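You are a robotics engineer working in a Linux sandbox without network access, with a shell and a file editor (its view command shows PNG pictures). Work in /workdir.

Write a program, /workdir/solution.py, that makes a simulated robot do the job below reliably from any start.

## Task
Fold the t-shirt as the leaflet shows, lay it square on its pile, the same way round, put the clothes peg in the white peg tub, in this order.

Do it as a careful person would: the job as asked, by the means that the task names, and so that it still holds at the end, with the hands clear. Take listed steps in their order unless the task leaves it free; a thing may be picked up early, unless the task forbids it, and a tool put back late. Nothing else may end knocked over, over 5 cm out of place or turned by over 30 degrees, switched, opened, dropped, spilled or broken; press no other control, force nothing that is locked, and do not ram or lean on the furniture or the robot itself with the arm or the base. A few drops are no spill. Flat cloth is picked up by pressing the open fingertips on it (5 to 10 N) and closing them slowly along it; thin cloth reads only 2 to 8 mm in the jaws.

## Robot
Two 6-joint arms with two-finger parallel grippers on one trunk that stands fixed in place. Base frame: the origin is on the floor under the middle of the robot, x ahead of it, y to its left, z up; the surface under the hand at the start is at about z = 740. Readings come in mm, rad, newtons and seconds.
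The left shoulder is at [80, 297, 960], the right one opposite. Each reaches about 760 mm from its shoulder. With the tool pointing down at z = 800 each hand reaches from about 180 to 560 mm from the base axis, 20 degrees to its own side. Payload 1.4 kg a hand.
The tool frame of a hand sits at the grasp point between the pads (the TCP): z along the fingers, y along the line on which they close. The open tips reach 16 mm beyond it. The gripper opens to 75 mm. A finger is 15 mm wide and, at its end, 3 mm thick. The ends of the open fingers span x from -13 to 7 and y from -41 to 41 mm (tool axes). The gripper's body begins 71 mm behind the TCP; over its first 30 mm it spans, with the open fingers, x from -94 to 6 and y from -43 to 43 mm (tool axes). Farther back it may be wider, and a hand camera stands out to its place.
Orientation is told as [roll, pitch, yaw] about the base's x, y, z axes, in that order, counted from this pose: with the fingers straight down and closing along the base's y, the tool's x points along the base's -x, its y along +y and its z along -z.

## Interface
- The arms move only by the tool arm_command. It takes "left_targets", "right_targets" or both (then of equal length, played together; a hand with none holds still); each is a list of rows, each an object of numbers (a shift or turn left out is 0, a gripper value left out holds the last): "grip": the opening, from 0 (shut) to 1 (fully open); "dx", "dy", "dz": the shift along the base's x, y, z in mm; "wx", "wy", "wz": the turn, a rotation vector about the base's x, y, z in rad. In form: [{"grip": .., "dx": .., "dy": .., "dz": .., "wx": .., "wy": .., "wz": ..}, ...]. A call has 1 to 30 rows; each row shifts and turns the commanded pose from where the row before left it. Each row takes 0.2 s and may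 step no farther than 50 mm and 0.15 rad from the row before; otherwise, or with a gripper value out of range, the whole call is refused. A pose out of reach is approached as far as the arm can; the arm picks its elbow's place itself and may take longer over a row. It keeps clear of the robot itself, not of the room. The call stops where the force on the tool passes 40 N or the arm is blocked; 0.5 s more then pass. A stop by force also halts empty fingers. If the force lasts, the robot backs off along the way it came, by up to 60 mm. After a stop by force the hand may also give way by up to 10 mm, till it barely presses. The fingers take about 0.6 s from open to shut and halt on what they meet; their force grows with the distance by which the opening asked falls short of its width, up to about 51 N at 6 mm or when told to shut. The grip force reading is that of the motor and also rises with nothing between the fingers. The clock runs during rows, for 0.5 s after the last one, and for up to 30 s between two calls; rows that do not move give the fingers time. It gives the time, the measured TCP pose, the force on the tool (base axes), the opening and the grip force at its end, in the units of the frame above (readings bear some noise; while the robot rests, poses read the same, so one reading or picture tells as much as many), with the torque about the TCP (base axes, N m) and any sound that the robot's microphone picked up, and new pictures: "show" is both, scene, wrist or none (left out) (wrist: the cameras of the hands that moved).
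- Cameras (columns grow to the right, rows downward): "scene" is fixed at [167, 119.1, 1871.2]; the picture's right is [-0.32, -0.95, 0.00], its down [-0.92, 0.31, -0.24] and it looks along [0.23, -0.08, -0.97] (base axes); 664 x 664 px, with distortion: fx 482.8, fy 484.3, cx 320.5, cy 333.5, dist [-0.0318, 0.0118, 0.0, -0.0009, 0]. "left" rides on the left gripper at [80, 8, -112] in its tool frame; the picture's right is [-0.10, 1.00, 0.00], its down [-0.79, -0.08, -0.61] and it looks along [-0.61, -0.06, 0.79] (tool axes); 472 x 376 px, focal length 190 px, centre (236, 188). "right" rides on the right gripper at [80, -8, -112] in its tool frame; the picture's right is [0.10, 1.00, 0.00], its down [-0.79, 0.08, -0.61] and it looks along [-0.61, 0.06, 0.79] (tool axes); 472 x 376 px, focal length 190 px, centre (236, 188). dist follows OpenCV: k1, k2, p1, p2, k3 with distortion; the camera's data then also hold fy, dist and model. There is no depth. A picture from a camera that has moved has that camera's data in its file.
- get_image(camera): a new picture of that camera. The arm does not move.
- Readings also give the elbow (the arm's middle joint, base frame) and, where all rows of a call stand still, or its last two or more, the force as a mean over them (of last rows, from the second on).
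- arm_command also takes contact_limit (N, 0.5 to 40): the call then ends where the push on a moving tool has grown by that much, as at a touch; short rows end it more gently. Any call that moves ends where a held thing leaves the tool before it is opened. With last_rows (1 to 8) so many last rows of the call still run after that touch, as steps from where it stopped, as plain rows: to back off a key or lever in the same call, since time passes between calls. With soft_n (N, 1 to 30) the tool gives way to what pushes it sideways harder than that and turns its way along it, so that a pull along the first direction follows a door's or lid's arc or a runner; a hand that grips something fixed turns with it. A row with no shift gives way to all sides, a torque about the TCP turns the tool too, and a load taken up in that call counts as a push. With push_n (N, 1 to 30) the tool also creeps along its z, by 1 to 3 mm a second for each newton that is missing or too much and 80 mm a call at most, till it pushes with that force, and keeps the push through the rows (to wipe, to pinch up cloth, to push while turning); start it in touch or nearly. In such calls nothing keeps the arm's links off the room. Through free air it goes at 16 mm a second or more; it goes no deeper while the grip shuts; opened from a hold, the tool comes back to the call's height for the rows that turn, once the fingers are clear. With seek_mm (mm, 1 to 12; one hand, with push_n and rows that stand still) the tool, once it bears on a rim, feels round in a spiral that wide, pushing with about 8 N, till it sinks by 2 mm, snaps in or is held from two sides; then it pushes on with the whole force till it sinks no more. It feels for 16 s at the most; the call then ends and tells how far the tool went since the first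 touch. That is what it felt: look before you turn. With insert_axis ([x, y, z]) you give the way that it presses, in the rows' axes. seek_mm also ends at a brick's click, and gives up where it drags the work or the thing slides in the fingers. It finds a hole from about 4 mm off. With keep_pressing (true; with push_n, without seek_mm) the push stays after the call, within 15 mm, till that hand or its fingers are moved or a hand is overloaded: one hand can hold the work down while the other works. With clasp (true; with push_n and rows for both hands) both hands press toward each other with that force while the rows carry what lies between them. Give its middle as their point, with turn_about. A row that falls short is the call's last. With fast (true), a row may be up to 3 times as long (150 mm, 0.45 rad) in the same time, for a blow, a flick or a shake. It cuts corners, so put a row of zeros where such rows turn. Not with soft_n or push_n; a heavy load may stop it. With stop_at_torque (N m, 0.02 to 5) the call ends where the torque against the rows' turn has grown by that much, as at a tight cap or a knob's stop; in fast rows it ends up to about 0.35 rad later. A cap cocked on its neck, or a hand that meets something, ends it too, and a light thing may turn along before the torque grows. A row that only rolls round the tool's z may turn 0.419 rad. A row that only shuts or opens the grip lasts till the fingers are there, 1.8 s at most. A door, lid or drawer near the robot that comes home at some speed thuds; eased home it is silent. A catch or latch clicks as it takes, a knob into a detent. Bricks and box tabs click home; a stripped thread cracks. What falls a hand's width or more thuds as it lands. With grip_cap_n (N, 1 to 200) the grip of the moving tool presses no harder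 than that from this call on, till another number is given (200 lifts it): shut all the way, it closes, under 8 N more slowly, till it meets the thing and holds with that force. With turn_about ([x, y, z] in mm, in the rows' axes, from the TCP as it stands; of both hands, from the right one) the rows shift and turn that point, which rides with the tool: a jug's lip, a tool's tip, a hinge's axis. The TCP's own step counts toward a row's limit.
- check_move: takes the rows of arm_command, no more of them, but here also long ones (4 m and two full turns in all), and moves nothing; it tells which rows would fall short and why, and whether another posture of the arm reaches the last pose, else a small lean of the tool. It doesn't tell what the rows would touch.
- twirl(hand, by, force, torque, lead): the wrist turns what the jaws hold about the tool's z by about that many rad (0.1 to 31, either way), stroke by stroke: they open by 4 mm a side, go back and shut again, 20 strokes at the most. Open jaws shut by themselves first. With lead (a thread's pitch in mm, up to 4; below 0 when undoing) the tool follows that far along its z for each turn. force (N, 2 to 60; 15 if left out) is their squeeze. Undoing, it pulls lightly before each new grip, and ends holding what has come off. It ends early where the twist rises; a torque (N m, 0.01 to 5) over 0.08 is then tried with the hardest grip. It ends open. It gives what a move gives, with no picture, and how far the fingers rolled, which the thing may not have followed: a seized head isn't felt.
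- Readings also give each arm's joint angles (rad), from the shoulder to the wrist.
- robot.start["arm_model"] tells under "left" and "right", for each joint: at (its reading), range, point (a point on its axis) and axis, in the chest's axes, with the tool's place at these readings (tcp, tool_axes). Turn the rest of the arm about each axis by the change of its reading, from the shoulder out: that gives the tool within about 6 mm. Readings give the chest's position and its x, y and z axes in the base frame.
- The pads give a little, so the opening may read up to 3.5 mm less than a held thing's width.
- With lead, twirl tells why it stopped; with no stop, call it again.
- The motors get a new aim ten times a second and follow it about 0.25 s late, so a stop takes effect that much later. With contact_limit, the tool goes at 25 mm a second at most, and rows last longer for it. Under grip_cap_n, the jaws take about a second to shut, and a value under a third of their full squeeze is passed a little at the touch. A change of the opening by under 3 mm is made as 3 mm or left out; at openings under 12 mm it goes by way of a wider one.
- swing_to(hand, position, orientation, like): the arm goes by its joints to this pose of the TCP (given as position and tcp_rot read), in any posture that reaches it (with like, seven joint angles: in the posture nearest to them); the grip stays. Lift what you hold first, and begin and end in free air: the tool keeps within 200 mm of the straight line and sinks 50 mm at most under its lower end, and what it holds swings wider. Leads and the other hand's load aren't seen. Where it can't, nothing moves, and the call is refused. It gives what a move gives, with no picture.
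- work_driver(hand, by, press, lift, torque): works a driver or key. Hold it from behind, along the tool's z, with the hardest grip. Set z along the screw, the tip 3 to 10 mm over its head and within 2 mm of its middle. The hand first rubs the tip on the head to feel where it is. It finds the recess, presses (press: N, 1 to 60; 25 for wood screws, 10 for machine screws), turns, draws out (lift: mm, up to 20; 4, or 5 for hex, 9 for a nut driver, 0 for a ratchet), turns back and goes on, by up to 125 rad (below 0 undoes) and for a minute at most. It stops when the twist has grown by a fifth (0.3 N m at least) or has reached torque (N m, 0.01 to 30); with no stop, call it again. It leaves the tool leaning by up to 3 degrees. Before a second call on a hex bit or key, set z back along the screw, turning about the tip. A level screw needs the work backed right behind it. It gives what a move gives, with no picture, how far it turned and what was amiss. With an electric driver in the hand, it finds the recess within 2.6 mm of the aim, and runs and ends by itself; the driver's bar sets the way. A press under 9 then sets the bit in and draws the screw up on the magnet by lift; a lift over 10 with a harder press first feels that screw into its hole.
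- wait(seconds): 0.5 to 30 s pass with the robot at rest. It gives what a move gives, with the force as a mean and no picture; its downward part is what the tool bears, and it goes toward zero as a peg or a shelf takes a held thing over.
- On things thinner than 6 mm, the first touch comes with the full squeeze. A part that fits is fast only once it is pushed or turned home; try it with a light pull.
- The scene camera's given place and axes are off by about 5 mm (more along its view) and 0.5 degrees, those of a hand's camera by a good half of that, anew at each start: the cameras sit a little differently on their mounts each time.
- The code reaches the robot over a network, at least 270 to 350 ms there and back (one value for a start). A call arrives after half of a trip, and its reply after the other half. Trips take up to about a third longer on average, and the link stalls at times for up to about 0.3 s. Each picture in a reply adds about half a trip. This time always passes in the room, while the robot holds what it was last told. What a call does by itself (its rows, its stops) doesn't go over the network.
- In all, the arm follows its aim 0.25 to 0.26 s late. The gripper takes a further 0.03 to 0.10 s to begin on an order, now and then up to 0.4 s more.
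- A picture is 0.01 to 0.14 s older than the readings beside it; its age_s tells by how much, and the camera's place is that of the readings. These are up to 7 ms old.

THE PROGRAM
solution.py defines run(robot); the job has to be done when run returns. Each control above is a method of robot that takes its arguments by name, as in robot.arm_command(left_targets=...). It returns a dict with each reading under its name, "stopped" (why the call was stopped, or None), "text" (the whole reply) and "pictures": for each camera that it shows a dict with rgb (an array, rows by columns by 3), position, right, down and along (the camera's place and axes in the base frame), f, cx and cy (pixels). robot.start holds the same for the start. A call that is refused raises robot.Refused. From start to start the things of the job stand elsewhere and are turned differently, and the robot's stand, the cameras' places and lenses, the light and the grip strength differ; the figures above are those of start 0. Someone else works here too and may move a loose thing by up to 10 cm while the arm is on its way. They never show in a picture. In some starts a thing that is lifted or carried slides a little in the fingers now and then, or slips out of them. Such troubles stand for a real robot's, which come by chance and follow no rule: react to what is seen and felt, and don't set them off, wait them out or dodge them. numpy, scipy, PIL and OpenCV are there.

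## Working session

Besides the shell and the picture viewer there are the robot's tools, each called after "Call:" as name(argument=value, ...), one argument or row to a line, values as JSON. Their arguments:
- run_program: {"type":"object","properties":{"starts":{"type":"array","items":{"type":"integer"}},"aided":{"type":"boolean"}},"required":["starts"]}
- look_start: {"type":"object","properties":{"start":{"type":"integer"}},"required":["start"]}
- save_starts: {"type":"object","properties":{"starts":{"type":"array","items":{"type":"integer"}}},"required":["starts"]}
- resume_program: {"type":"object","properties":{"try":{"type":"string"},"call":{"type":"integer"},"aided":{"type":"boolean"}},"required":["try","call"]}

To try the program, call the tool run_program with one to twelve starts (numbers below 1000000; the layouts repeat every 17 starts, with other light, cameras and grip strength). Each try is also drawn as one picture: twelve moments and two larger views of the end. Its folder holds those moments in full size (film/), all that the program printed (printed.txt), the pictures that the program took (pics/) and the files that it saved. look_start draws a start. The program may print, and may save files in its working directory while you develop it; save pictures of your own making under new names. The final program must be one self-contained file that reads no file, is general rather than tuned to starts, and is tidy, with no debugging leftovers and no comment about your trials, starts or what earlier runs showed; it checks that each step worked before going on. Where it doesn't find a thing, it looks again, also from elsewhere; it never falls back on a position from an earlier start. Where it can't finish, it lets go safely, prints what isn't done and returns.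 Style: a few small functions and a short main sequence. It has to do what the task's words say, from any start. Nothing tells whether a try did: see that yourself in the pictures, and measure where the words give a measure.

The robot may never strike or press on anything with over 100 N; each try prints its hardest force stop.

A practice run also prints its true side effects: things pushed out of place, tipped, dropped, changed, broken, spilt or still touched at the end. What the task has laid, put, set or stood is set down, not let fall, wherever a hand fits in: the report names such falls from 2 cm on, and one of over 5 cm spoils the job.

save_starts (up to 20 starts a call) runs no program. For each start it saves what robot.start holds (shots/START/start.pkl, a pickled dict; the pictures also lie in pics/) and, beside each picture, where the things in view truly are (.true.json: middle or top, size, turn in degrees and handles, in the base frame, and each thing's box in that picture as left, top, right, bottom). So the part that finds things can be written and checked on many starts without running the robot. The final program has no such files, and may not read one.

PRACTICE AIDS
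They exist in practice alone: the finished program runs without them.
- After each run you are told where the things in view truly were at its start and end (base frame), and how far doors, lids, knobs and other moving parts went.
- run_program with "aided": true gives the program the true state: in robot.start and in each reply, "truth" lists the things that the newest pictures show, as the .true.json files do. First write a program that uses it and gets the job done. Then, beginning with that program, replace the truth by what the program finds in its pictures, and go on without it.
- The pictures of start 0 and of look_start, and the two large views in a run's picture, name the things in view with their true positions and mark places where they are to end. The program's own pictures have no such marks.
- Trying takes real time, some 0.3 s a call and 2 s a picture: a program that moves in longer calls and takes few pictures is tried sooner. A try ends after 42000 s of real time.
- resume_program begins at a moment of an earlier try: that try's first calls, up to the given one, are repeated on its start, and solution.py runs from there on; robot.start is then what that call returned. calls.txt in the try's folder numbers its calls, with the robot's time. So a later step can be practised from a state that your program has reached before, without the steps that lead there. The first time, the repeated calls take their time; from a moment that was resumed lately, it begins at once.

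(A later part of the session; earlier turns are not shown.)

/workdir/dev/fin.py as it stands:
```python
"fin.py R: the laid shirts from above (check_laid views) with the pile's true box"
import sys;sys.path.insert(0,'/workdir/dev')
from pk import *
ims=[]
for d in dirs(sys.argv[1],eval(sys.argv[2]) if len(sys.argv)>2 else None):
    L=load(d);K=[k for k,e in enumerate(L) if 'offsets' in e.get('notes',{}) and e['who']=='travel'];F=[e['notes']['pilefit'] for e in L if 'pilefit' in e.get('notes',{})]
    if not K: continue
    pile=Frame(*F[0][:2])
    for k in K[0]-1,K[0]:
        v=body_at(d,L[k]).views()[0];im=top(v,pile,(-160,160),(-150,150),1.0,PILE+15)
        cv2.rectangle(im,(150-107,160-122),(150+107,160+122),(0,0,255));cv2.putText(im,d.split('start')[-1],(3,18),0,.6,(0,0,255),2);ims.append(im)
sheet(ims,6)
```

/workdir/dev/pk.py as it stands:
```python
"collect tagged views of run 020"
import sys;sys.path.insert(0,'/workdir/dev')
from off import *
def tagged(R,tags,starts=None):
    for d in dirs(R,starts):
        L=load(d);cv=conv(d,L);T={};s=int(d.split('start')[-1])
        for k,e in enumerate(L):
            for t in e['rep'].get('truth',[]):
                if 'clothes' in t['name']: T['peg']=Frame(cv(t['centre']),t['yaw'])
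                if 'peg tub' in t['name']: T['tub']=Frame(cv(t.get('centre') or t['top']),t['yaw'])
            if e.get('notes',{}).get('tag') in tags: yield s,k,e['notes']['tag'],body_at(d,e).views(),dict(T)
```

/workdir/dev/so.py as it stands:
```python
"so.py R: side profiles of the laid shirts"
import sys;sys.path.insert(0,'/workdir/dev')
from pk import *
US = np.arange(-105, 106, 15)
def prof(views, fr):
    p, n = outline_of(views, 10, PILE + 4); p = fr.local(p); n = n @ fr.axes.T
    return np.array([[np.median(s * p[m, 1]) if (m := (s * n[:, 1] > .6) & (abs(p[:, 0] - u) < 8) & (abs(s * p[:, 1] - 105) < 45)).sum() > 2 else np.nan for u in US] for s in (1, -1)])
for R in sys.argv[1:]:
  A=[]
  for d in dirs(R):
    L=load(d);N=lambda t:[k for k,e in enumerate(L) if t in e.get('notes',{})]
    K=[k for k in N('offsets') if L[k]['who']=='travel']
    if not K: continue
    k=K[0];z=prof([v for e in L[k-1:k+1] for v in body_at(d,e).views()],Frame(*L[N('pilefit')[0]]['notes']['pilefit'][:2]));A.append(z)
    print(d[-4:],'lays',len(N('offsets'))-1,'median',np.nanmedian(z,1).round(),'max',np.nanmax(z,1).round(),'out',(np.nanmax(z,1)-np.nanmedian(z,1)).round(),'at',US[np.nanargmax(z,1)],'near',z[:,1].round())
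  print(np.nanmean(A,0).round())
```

```bash
cd /workdir; R=$(ls runs | tail -1 | cut -c1-3); echo $R; grep "Not done\|!!" runs/$R*/log.txt | cut -c1-160;  for d in runs/$R*; do echo ${d: -4} $(grep "offsets" $d/log.txt | sed 's/offsets//'); done; python dev/so.py $R 2>&1 | grep -v "WARN\|Warn\|nanm"; python dev/fin.py $R
```

```text
031
runs/031_start2012/log.txt:    !! stopped in row 5 (right hand): the held thing left the tool; the commanded pose is now the measured one
runs/031_start2020/log.txt:    !! stopped in row 10 (right hand): the arm was blocked; the commanded pose is now the measured one
2007 [ 30.9 -16.4 -4. ] [24.3 -5.5 0. ] [ 3.6 -17.7 -6. ]
2008 [ 35.5 -13.8 -4. ] [ 5.4 -16.1 -4. ]
2009 [37.4 -5.5 2. ] [ 7.5 -7.1 2. ]
2012 [26.3 -1.3 4. ] [ 5.3 -2.1 2. ]
2013 [27.9 -4.3 0. ] [11.5 -5.8 -4. ]
2014 [30.6 -9. 2. ] [ 9.7 -5.3 2. ]
2015 [ 33.2 -13.8 -2. ] [ 7.6 -15.9 -4. ]
2017 [ 33.9 -13.4 -2. ] [7. 0.7 2. ]
2018 [23.2 -1. 2. ] [ 4.7 -9.1 -2. ]
2019 [20.8 -5. 2. ] [ 4.3 -7.3 0. ]
2020 [ 37.6 -12.3 -2. ] [15.3 -6. 0. ]
2022 [ 34. -20.7 -4. ] [ 34.5 -10. 0. ] [ 2.5 -18.2 -4. ]
2007 lays 2 median [107. 106.] max [110. 112.] out [3. 6.] at [45 30] near [102. 102.]
2008 lays 1 median [ 93. 106.] max [ 96. 111.] out [3. 6.] at [45 45] near [ 94. 104.]
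2009 lays 1 median [ 90. 106.] max [ 93. 118.] out [ 3. 11.] at [45 45] near [ 89. 102.]
2012 lays 1 median [ 94. 102.] max [102. 113.] out [ 8. 10.] at [45 45] near [ 94. 102.]
2013 lays 1 median [104.  98.] max [106. 106.] out [2. 8.] at [ 0 60] near [102.  95.]
2014 lays 1 median [106.  99.] max [114. 104.] out [8. 5.] at [60 60] near [96. 98.]
2015 lays 1 median [ 95. 103.] max [ 99. 108.] out [4. 5.] at [-90  90] near [ 99. 101.]
2017 lays 1 median [102.  99.] max [125. 105.] out [23.  6.] at [45 75] near [98. 98.]
2018 lays 1 median [98. 95.] max [100.  96.] out [2. 1.] at [-75  15] near [99. 92.]
2019 lays 1 median [ 91. 108.] max [ 98. 116.] out [7. 7.] at [-105   60] near [ 94. 101.]
2020 lays 1 median [108. 110.] max [117. 113.] out [9. 4.] at [60 75] near [ 92. 102.]
2022 lays 2 median [104. 103.] max [112. 108.] out [8. 5.] at [45 75] near [99. 99.]
[[ 95.  97.  97.  97.  98.  99. 100. 101. 103. 104. 105. 104. 103.  90.  87.]
 [ 99. 100. 100. 100. 101. 102. 103. 105. 106. 107. 108. 108. 106. 104.  99.]]
```

View /workdir/v/a.png

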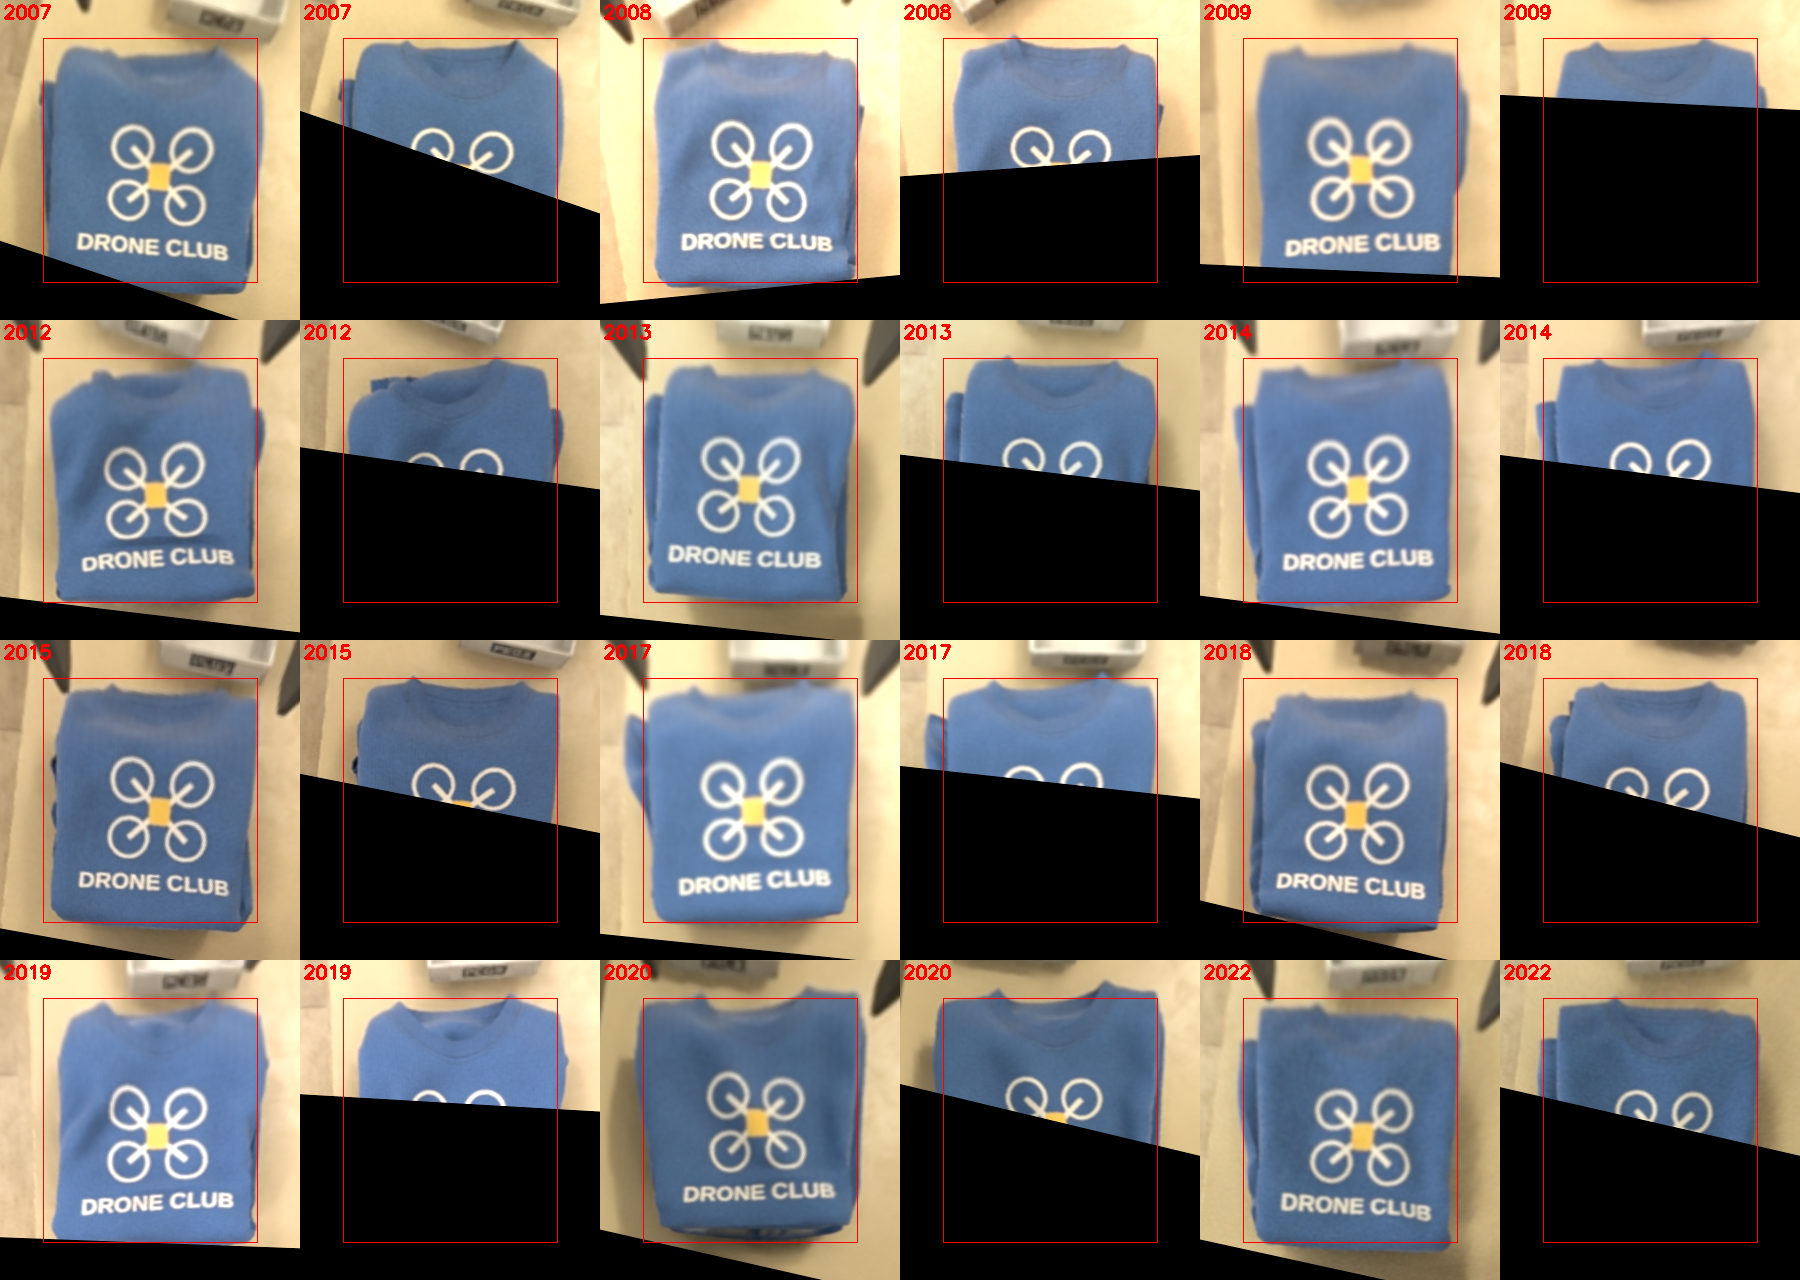

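```bash
cd /workdir && wc -l src/*.py && cat src/c_shirt.py
```

```text
  490 src/a_core.py
  185 src/b_cloth.py
  297 src/c_shirt.py
  148 src/d_peg.py
   42 src/e_main.py
 1162 total


# ---------------------------------------------------------------- folding

def flip_in(body, arm, shirt, fold, slant, lying, point, out, bite, peak, least, lift=0):
    """Pinch a point of the shirt's edge, whose part lies in the given frame, and turn it over the fold line.

    That line passes the point at v = fold and slants outward toward the collar by so many degrees.
    """
    inner, inward = point - bite * out, -arm.side * shirt.axes[1]
    place, flap = lying.world(inner), abs(inner[1]) - fold
    end = at(shirt.world(inner + (2 * flap - 8) * unit(arm.side * (slant - 90))), TABLE + 12 + lift)
    first, last = lying.heading + bearing(out) - arm.side * 90, shirt.heading - bearing(out) + arm.side * (90 + 2 * slant)
    tilt = arm.tilt_for([end + at(30 * inward, 10)], last, least)
    start = arm.tilt_for([at(lying.world(point), height) for height in (CLOTH, CLOTH + 60)], first, max(least, tilt - 20))
    put_aside(body, *(other for other in body.arms if other is not arm))
    pinch(body, {arm: (place, out @ lying.axes, hand_axes(first, start))}, bite + 4, flat=True)
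    body.move({arm: arch(arm, end, hand_axes(last, max(tilt, start - 10)), peak * flap)}, step=40, settle=True)
    held = arm.holds(0.8)
    let_go(body, {arm: inward}, 25, 26 if lift else 30, 15 if lift else 12)
    return held


def find_sleeve(body, arm, shirt):
    """The frame in which the pattern's sleeve lies on the real one, which the first flip has drawn along."""
    side = arm.side
    guess = Frame(Frame(shirt.world((305, side * 225)), shirt.heading + side * 10).world((-340, -side * 245)), shirt.heading + side * 10)
    outline = outline_of(look(body, {arm: (at(shirt.world((330, side * 225)), TABLE + 170), 0, -5)}))
    return refit(guess, (SLEEVE * [1, side])[::side], outline)[0]


def fold_side(body, arm, shirt, fold):
    """Turn one side in along v = fold: first by its lower edge, then by the cuff of its sleeve.

    Hem and shoulder are folded a little narrower than the middle, since they spread when the shirt is turned over.
    """
    mirror = np.array([1, arm.side])
    edge = (shirt, (60, 182) * mirror, (0, 1) * mirror)
    cuff = ((376, 281) - 35 * unit(32)) * mirror, unit(122) * mirror
    if not (any(flip_in(body, arm, shirt, fold - 3, 1.5, *edge, bite, 0.7, -25) for bite in (36, 40, 44))
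            and any(flip_in(body, arm, shirt, fold - 6 - 3 * arm.side, -3, find_sleeve(body, arm, shirt), *cuff, bite, 0.8, 0, 6 * (arm.side < 0))
                    for bite in (35, 39, 43))):
        raise Trouble(f'the {arm.name} side of the t-shirt could not be picked up')


def measure_strip(body, strip, length=480):
    """The middle and size of the shirt with both sides in."""
    views = [view for u, tilt in ((-150, -12), (min(90, 520 - strip.origin[0]), -8), (-130, -16))
             for view in look_at(body, strip, u, tilt=tilt)]
    strip, size, seen = fit_box(strip, (length, WIDTH), outline_of(views, 16))
    if seen < 0.4 or abs(size[1] - WIDTH) > 35:
        raise Trouble('the sides of the t-shirt did not stay in')
    return strip, size


def fold_sides(body, shirt):
    """Sides and sleeves in; the second fold makes up for where the first has come to lie."""
    fold_side(body, body.left, shirt, WIDTH / 2 - 1)
    views = look_at(body, shirt, 90, tilt=-12) + look_at(body, shirt, 330)
    shirt, _ = refit(shirt, SHIRT[len(HALF_SHIRT) - 5:], outline_of(views))
    places, facing = outline_of(views, 12)
    across = shirt.local(places)[facing @ shirt.axes[1] > 0.8, 1]
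    edge = np.median(np.r_[WIDTH / 2, across[np.abs(across - WIDTH / 2) < 35]])
    fold_side(body, body.right, shirt, np.clip(WIDTH - 1 - edge, WIDTH / 2 - 6, WIDTH / 2 + 6))
    return measure_strip(body, Frame(shirt.world((240, 0)), shirt.heading))


def make_room(body, strip, size):
    """Slide the strip to where both hands can work at its hem."""
    hem = strip.world((-size[0] / 2, 0))
    shift = np.array([max(285 - hem[0], 0), min(10 - hem[1], -15)])
    if shift[0] < 10 and shift[1] > -25:
        return strip, size
    aims = {}
    for arm in body.arms:
        tip, heading = at(strip.world((40, arm.side * 78)), TABLE + 5), -arm.side * 35
        aims[arm] = Goal(tip, hand_axes(heading, arm.tilt_for([tip + at(shift, 0), tip + 60 * UP], heading, 20)), 0.25)
    hover(body, aims, TABLE + 18)
    body.move({arm: [aim, Goal(push=4), Goal(push=4), Goal(aim.tip + at(shift, 0), push=4), Goal(push=4),
                     Goal(aim.tip + at(shift, 15)), Goal(aim.tip + at(shift, 55))] for arm, aim in aims.items()}, step=18)
    return measure_strip(body, Frame(strip.origin + shift, strip.heading), size[0])


def pinch_end(body, end, corners, bite, lean, thickness):
    """Pinch both corners of an end, deeper each time, till the jaws hold that much cloth; tells how deep.

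    The end's frame points into the cloth; corners gives each hand its v, its heading from that frame's, and its tilt.
    """
    body.travel({arm: Goal(at(end.world((50, 1.3 * v)), TABLE + 150), hand_axes(end.heading + heading, tilt))
                 for arm, (v, heading, tilt) in corners.items()})
    empty, bites = body.arms, {}
    for more, share in (0, 1), (4, 0.7), (8, 1), (4, 0.3):
        bites.update({arm: bite + more for arm in empty})
        spots = {arm: (end.world((bites[arm], v)), -end.axes[0], hand_axes(end.heading + heading, tilt, -np.sign(heading) * share * lean))
                 for arm, (v, heading, tilt) in corners.items() if arm in empty}
        pinch(body, spots, bite + 7 + thickness / 4 + 1.5 * more, thickness)
        body.move({arm: [Goal(arm.goal.tip + 10 * UP), Goal()] for arm in empty})
        empty = [arm for arm in empty if not arm.holds(0.8 if more else 2.4)]
        if not empty:
            return bites
        let_go(body, {arm: -end.axes[0] for arm in empty}, 0, 30, 14)
    raise Trouble('the end of the t-shirt could not be picked up')


def holding(arm, frame, u, v, height, tilt, lean):
    """The goal of a hand that holds the hem at its side of a frame's middle line, with the nearer finger leaned down."""
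    return Goal(at(frame.world((u, arm.side * v)), TABLE + height), hand_axes(frame.heading - arm.side * 90, tilt, arm.side * lean))


def fold_hem(body, strip, size):
    """Hem up to the collar.  Lifting the hem draws the collar nearer, so it is looked for on the way."""
    hem, v = Frame(strip.world((-size[0] / 2, 0)), strip.heading), size[1] / 2 - 26
    tilts = {arm: 28 - arm.side * max(hem.origin[1] / 7, -12) for arm in body.arms}
    bites = pinch_end(body, hem, {arm: (arm.side * v, -arm.side * 90, tilts[arm]) for arm in body.arms}, 28, 9, 2)
    back, v = 200 - hem.origin[0], v + 7
    way = (28, 60, 7), (back + 45, 170, 8), (back, 240, 15), (back + 90, 215, 8), (back + 180, 150, 0)
    body.move({arm: [holding(arm, hem, u, v, height, tilts[arm], lean) for u, height, lean in way] for arm in body.arms},
              step=38, show='wrist', settle=True)
    outline = outline_of(body.views())
    neck, seen = max((refit(Frame(hem.world((-drawn, 0)), hem.heading), NECK, outline) for drawn in (110, 150, 190, 230, 270)),
                     key=lambda fit: fit[1])
    if seen < 0.3 or not all(arm.holds(0.8) for arm in body.arms):
        raise Trouble('the hem could not be brought up to the collar')
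    top = Frame(neck.world((482, 0)), hem.heading + np.degrees(hem.local(neck.world((482, 0)))[1] / 400))
    ways = {}
    for arm, bite in bites.items():
        lean = next((lean for lean in range(-15, 45, 5) if arm.reaches(*holding(arm, top, 35 - bite, v, 34, tilts[arm], lean)[:2])), 45)
        ways[arm] = [holding(arm, top, -bite - ahead, v, height, tilts[arm], lean) for ahead, height in ((35, 74), (0, 24))]
    body.move(ways, step=26, settle=True)
    let_go(body, {arm: top.axes[0] for arm in body.arms}, 35)
    return Frame(top.world((-120, 0)), top.heading)


# ---------------------------------------------------------------- from the table to the pile

def measure_pack(body, pack, spread=15):
    """The middle and size of the folded shirt on the table."""
    views = look_at(body, Frame(pack.origin, 0), -70, tilt=-12)
    for u, tilt, enough in (40, -8, 0.6), (-10, -12, 0.6), (90, -8, 0):
        views += look_at(body, Frame(pack.origin, 0), u, tilt=tilt)
        guess, score = spot(views, View.cloth_votes, box(240, WIDTH), pack.heading + np.arange(-spread, spread + 1, 5),
                            pack.origin[0] + [-110, 110], pack.origin[1] + [-110, 110], [TABLE + 8])
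        found, size, seen = fit_box(guess, (240, WIDTH), outline_of(views, 18))
        if score > 0.6 and seen >= enough:
            return found, np.array([np.clip(size[0], 228, 244), size[1]])
    raise Trouble('the folded t-shirt was not found')


def swivel(body, pack, target):
    """Press on the middle of the pack and turn it to the target, a little too far at first since it trails the hand."""
    arm = take_turn(body, pack.origin)
    angle = target.heading - pack.heading
    angle += np.sign(angle) * (22 if abs(angle) > 90 else 12)
    first = bearing(pack.origin - arm.base) - angle / 2
    start, finish = at(pack.origin, TABLE + 8), at(target.origin, TABLE + 8)
    hover(body, {arm: Goal(start, hand_axes(first, 0), 1.0)}, TABLE + 28)
    body.move({arm: [Goal(start), Goal(push=1.5), Goal(push=3)]}, step=14)
    way = [Goal(start + share * (finish - start), hand_axes(first + share * angle, 0), push=3) for share in (0.25, 0.5, 0.75, 1)]
    untwist = Goal(axes=hand_axes(first + angle - np.sign(angle) * 8, 0), push=3)
    body.move({arm: way + [untwist, Goal(finish + 12 * UP), Goal(finish + 90 * UP)]}, step=42)


def turn_round(body, pack):
    """Turn the pack on the table till its collar end is nearest, so that it lies the right way round once turned over."""
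    y = min(15, pack.origin[1] + 90)
    target = Frame((365, y), -19 + y / 8)
    swivel(body, Frame(pack.origin, pack.heading - 180), target)
    for again in True, True, False:
        pack, size = measure_pack(body, target, 45)
        if abs(pack.heading - target.heading) < 15 and np.linalg.norm(pack.origin - target.origin) < 45:
            return pack, size
        if again:
            swivel(body, pack, target)
    raise Trouble('the folded t-shirt could not be turned round')


def pile_in(views):
    pile, score = spot(views, View.cloth_votes, box(*PILE_SIZE), range(-30, 31, 5), (250, 500), (230, 640), [PILE - 8])
    return pile if score > 0.4 else None


def print_in(views, pile, u, height):
    """The frame of the chest print, four rings round a bar, on a shirt that lies at that height on the pile."""
    rings = [[(0, 0)] + [corner + radius * unit(bearing(-corner) + angle) for radius in (21.5, 17.5) for angle in range(0, 361, 15)]
             for corner in box(53, 55)]
    shape, (x, y) = np.vstack(rings + [(0, 0), box(26, 20)[[0, 1, 2, 3, 0]]]), pile.world((u, 0))
    found, score = spot(views, View.print_votes, shape, pile.heading + np.arange(-18, 19, 2), (x - 50, x + 50), (y - 45, y + 45), [height], 1.5)
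    return found if score > 0.27 else None


def over_pile(body, pile, top):
    """Two pictures of the pile from the left hand."""
    put_aside(body, body.right)
    return [view for u in (-45, 75) for view in look(body, {body.left: (at(pile.world((u, 0)), top + 215), 0, -8)})]


def find_pile(body):
    """The frame of the pile's top, with u toward the collar: its outline gives the heading, the print on it the place."""
    for places, tolerance in ([(290, 400), (300, 300)], 12), ([(300, 510), (400, 400), (240, 380)], 25):
        pile = search(body, 'the pile', pile_in, places)
        views = over_pile(body, pile, PILE)
        pile, size, _ = fit_box(pile, PILE_SIZE, outline_of(views, 6, PILE - 12))
        printed = print_in(views[:1], pile, PILE_PRINT[0], PILE)
        if printed is not None and np.abs(np.r_[size - PILE_SIZE, pile.local(printed.origin) - PILE_PRINT]).max() < tolerance + 3:
            return Frame(Frame(printed.origin, pile.heading + 1).world(-PILE_PRINT), pile.heading + 1)
    raise Trouble('no pile with its collars away from the robot was found')


def offsets(views, pile):
    """By its print: how far beyond its place the shirt lies, how far its collar is to the left, and how it is turned."""
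    printed = print_in(views, pile, -10, PILE + 26)
    if printed is None:
        return None
    (u, v), angle = pile.local(printed.origin), printed.heading - pile.heading
    return u - LAID_PRINT, v + 90 * np.radians(angle) - 1, angle


def stretched(arm, tip, heading, tilt, lean):
    """The goal at a place, with the hand turned toward the line of the arm no more than its reach needs.

    High up the hand leans, which only bends the cloth in its jaws; low down there is room for a tilt alone.
    """
    line, high = bearing(tip[:2] - arm.base), np.clip((tip[2] - PILE - 20) / 140, 0, 1)
    wanted = np.array([heading, tilt, lean])
    utmost = (1 - high) * np.array([line, 72, lean]) + high * np.array([heading, line - heading + 90, -100])
    for share in np.linspace(0, 1, 16):
        goal = Goal(tip, hand_axes(*wanted + share ** np.array([3, 2, 1]) * (utmost - wanted)))
        if arm.reaches(*goal[:2], 0.7):
            break
    return goal


def hand_at(arm, frame, tip, lean):
    """The goal of a hand that holds the pack's fold.  Close to the robot the fingers point toward it, to keep the wrist off it."""
    across = arm.side * tip[1] < -130                      # a hand far over on the other side cannot turn back so far
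    heading = 90 + (max(frame.heading, 0) if across else frame.heading)
    tip = np.r_[max(tip[0], NEAREST[arm.name]), tip[1:]]
    return stretched(arm, tip, heading, FOLD_TILT[arm.name], lean + 0.8 * max(UPRIGHT[arm.name] - tip[0], 0))


def carrying(arm, frame, v, middle, lean, skew=(0, 0)):
    """The goal of a hand v beside the middle between the hands; skew is the left hand's lead in u and z."""
    u, aside, height = middle + arm.side * np.array([skew[0] / 2, v, skew[1] / 2])
    return hand_at(arm, frame, at(frame.world((u, aside)), height), lean)


def carry(body, frame, v, steps, **options):
    body.move({arm: [carrying(arm, frame, v, *step) for step in steps] for arm in body.arms}, **options)
    if not all(arm.holds(0.8) for arm in body.arms):
        raise Trouble('the t-shirt slipped out of the fingers')


def lift_pack(body, pack, size):
    """Lift the pack by the corners of its fold; tells half the distance between the hands, and the length that hangs."""
    fold, v = Frame(pack.world((size[0] / 2, 0)), pack.heading + 180), size[1] / 2 - 18
    bites = pinch_end(body, fold, {arm: (-arm.side * v, -90, FOLD_TILT[arm.name]) for arm in body.arms}, 34, 0, 24)
    span = size[0] - np.mean(list(bites.values()))
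    way = (8, TABLE + 50, 0), (40, TABLE + 130, -5), (85, TABLE + 205, -20), (95, PILE + span + 42, -35)
    carry(body, pack, v + 4, [((span - size[0] / 2 - back, 0, height), lean) for back, height, lean in way])
    return v + 4, span


def way_down(body, pile, v, span, farther, lift):
    """Steps from hanging over the pile's far edge to lying on it all but for the fold.  Lifting the left hand swings the collar left."""
    for short in range(0, 41, 2):                          # the far edge may be beyond the right hand
        over, aside = (111 + farther, 0) + short * unit(208)
        if body.right.reaches(*carrying(body.right, pile, v, (over, aside, PILE + span + 12), -35)[:2], 0.46):
            break
    near, hang = 119 + farther - span, 12 + lift + (12 * (short > 0) - aside) / 1.2
    return [((over + back * (near - over), (1 - back) * aside, PILE + up * span), 41 * back - 35, (-back * (5 + lift / 2), (1 - back) * hang))
            for back, up in ((0.02, 1.21), (0, 1.02), (0.06, 0.88), (0.38, 0.67), (0.68, 0.455), (0.88, 0.26))]


def lay_on_pile(body, pile, v, span):
    """Lay the hanging pack on the pile from the far edge on, which turns it over; it is taken up again if it lands askew."""
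    farther, lift = 0, 0
    for tolerance in 14, 17, None:
        way = way_down(body, pile, v, span, farther, lift)
        carry(body, pile, v, way[:1], settle=True)
        carry(body, pile, v, way[1:], step=30, settle=True, show='wrist')
        beyond, aside, _ = offsets([view for view in body.views() if view.arm is body.left], pile) or (15, 0, 0)
        if tolerance is None or max(-beyond, abs(aside)) < tolerance:
            break
        carry(body, pile, v, way[-2::-1], step=30)
        farther, lift = farther + max(8 - beyond, 0), np.clip(lift - aside / 1.3, -30, 30)
    pull_square(body, pile, v, max(beyond, 0), aside)


def pull_square(body, pile, v, beyond, aside):
    """Draw the shirt to its place by the fold, and let go.  The collar swings toward the hand that draws more."""
    left, right = (pile.local(arm.tip)[0] for arm in body.arms)
    middle, skew = (left + right) / 2, np.clip(left - right + 0.75 * (aside - 3.5), -18, 10)
    room = min(pile.world((middle + arm.side * skew / 2, arm.side * v))[0] - NEAREST[arm.name] for arm in body.arms)
    pull = min(beyond + 5, 0.4 * beyond + 22, room - 6)
    for share, height in (0.7, 28), (1, 14):
        carry(body, pile, v, [((middle - share * pull, 0, PILE + height), 6, (skew, 0))], step=12, settle=True)
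    let_go(body, {arm: -pile.axes[0] for arm in body.arms}, 16, 26, 20, lambda arm, tip: hand_at(arm, pile, tip, 6))
```

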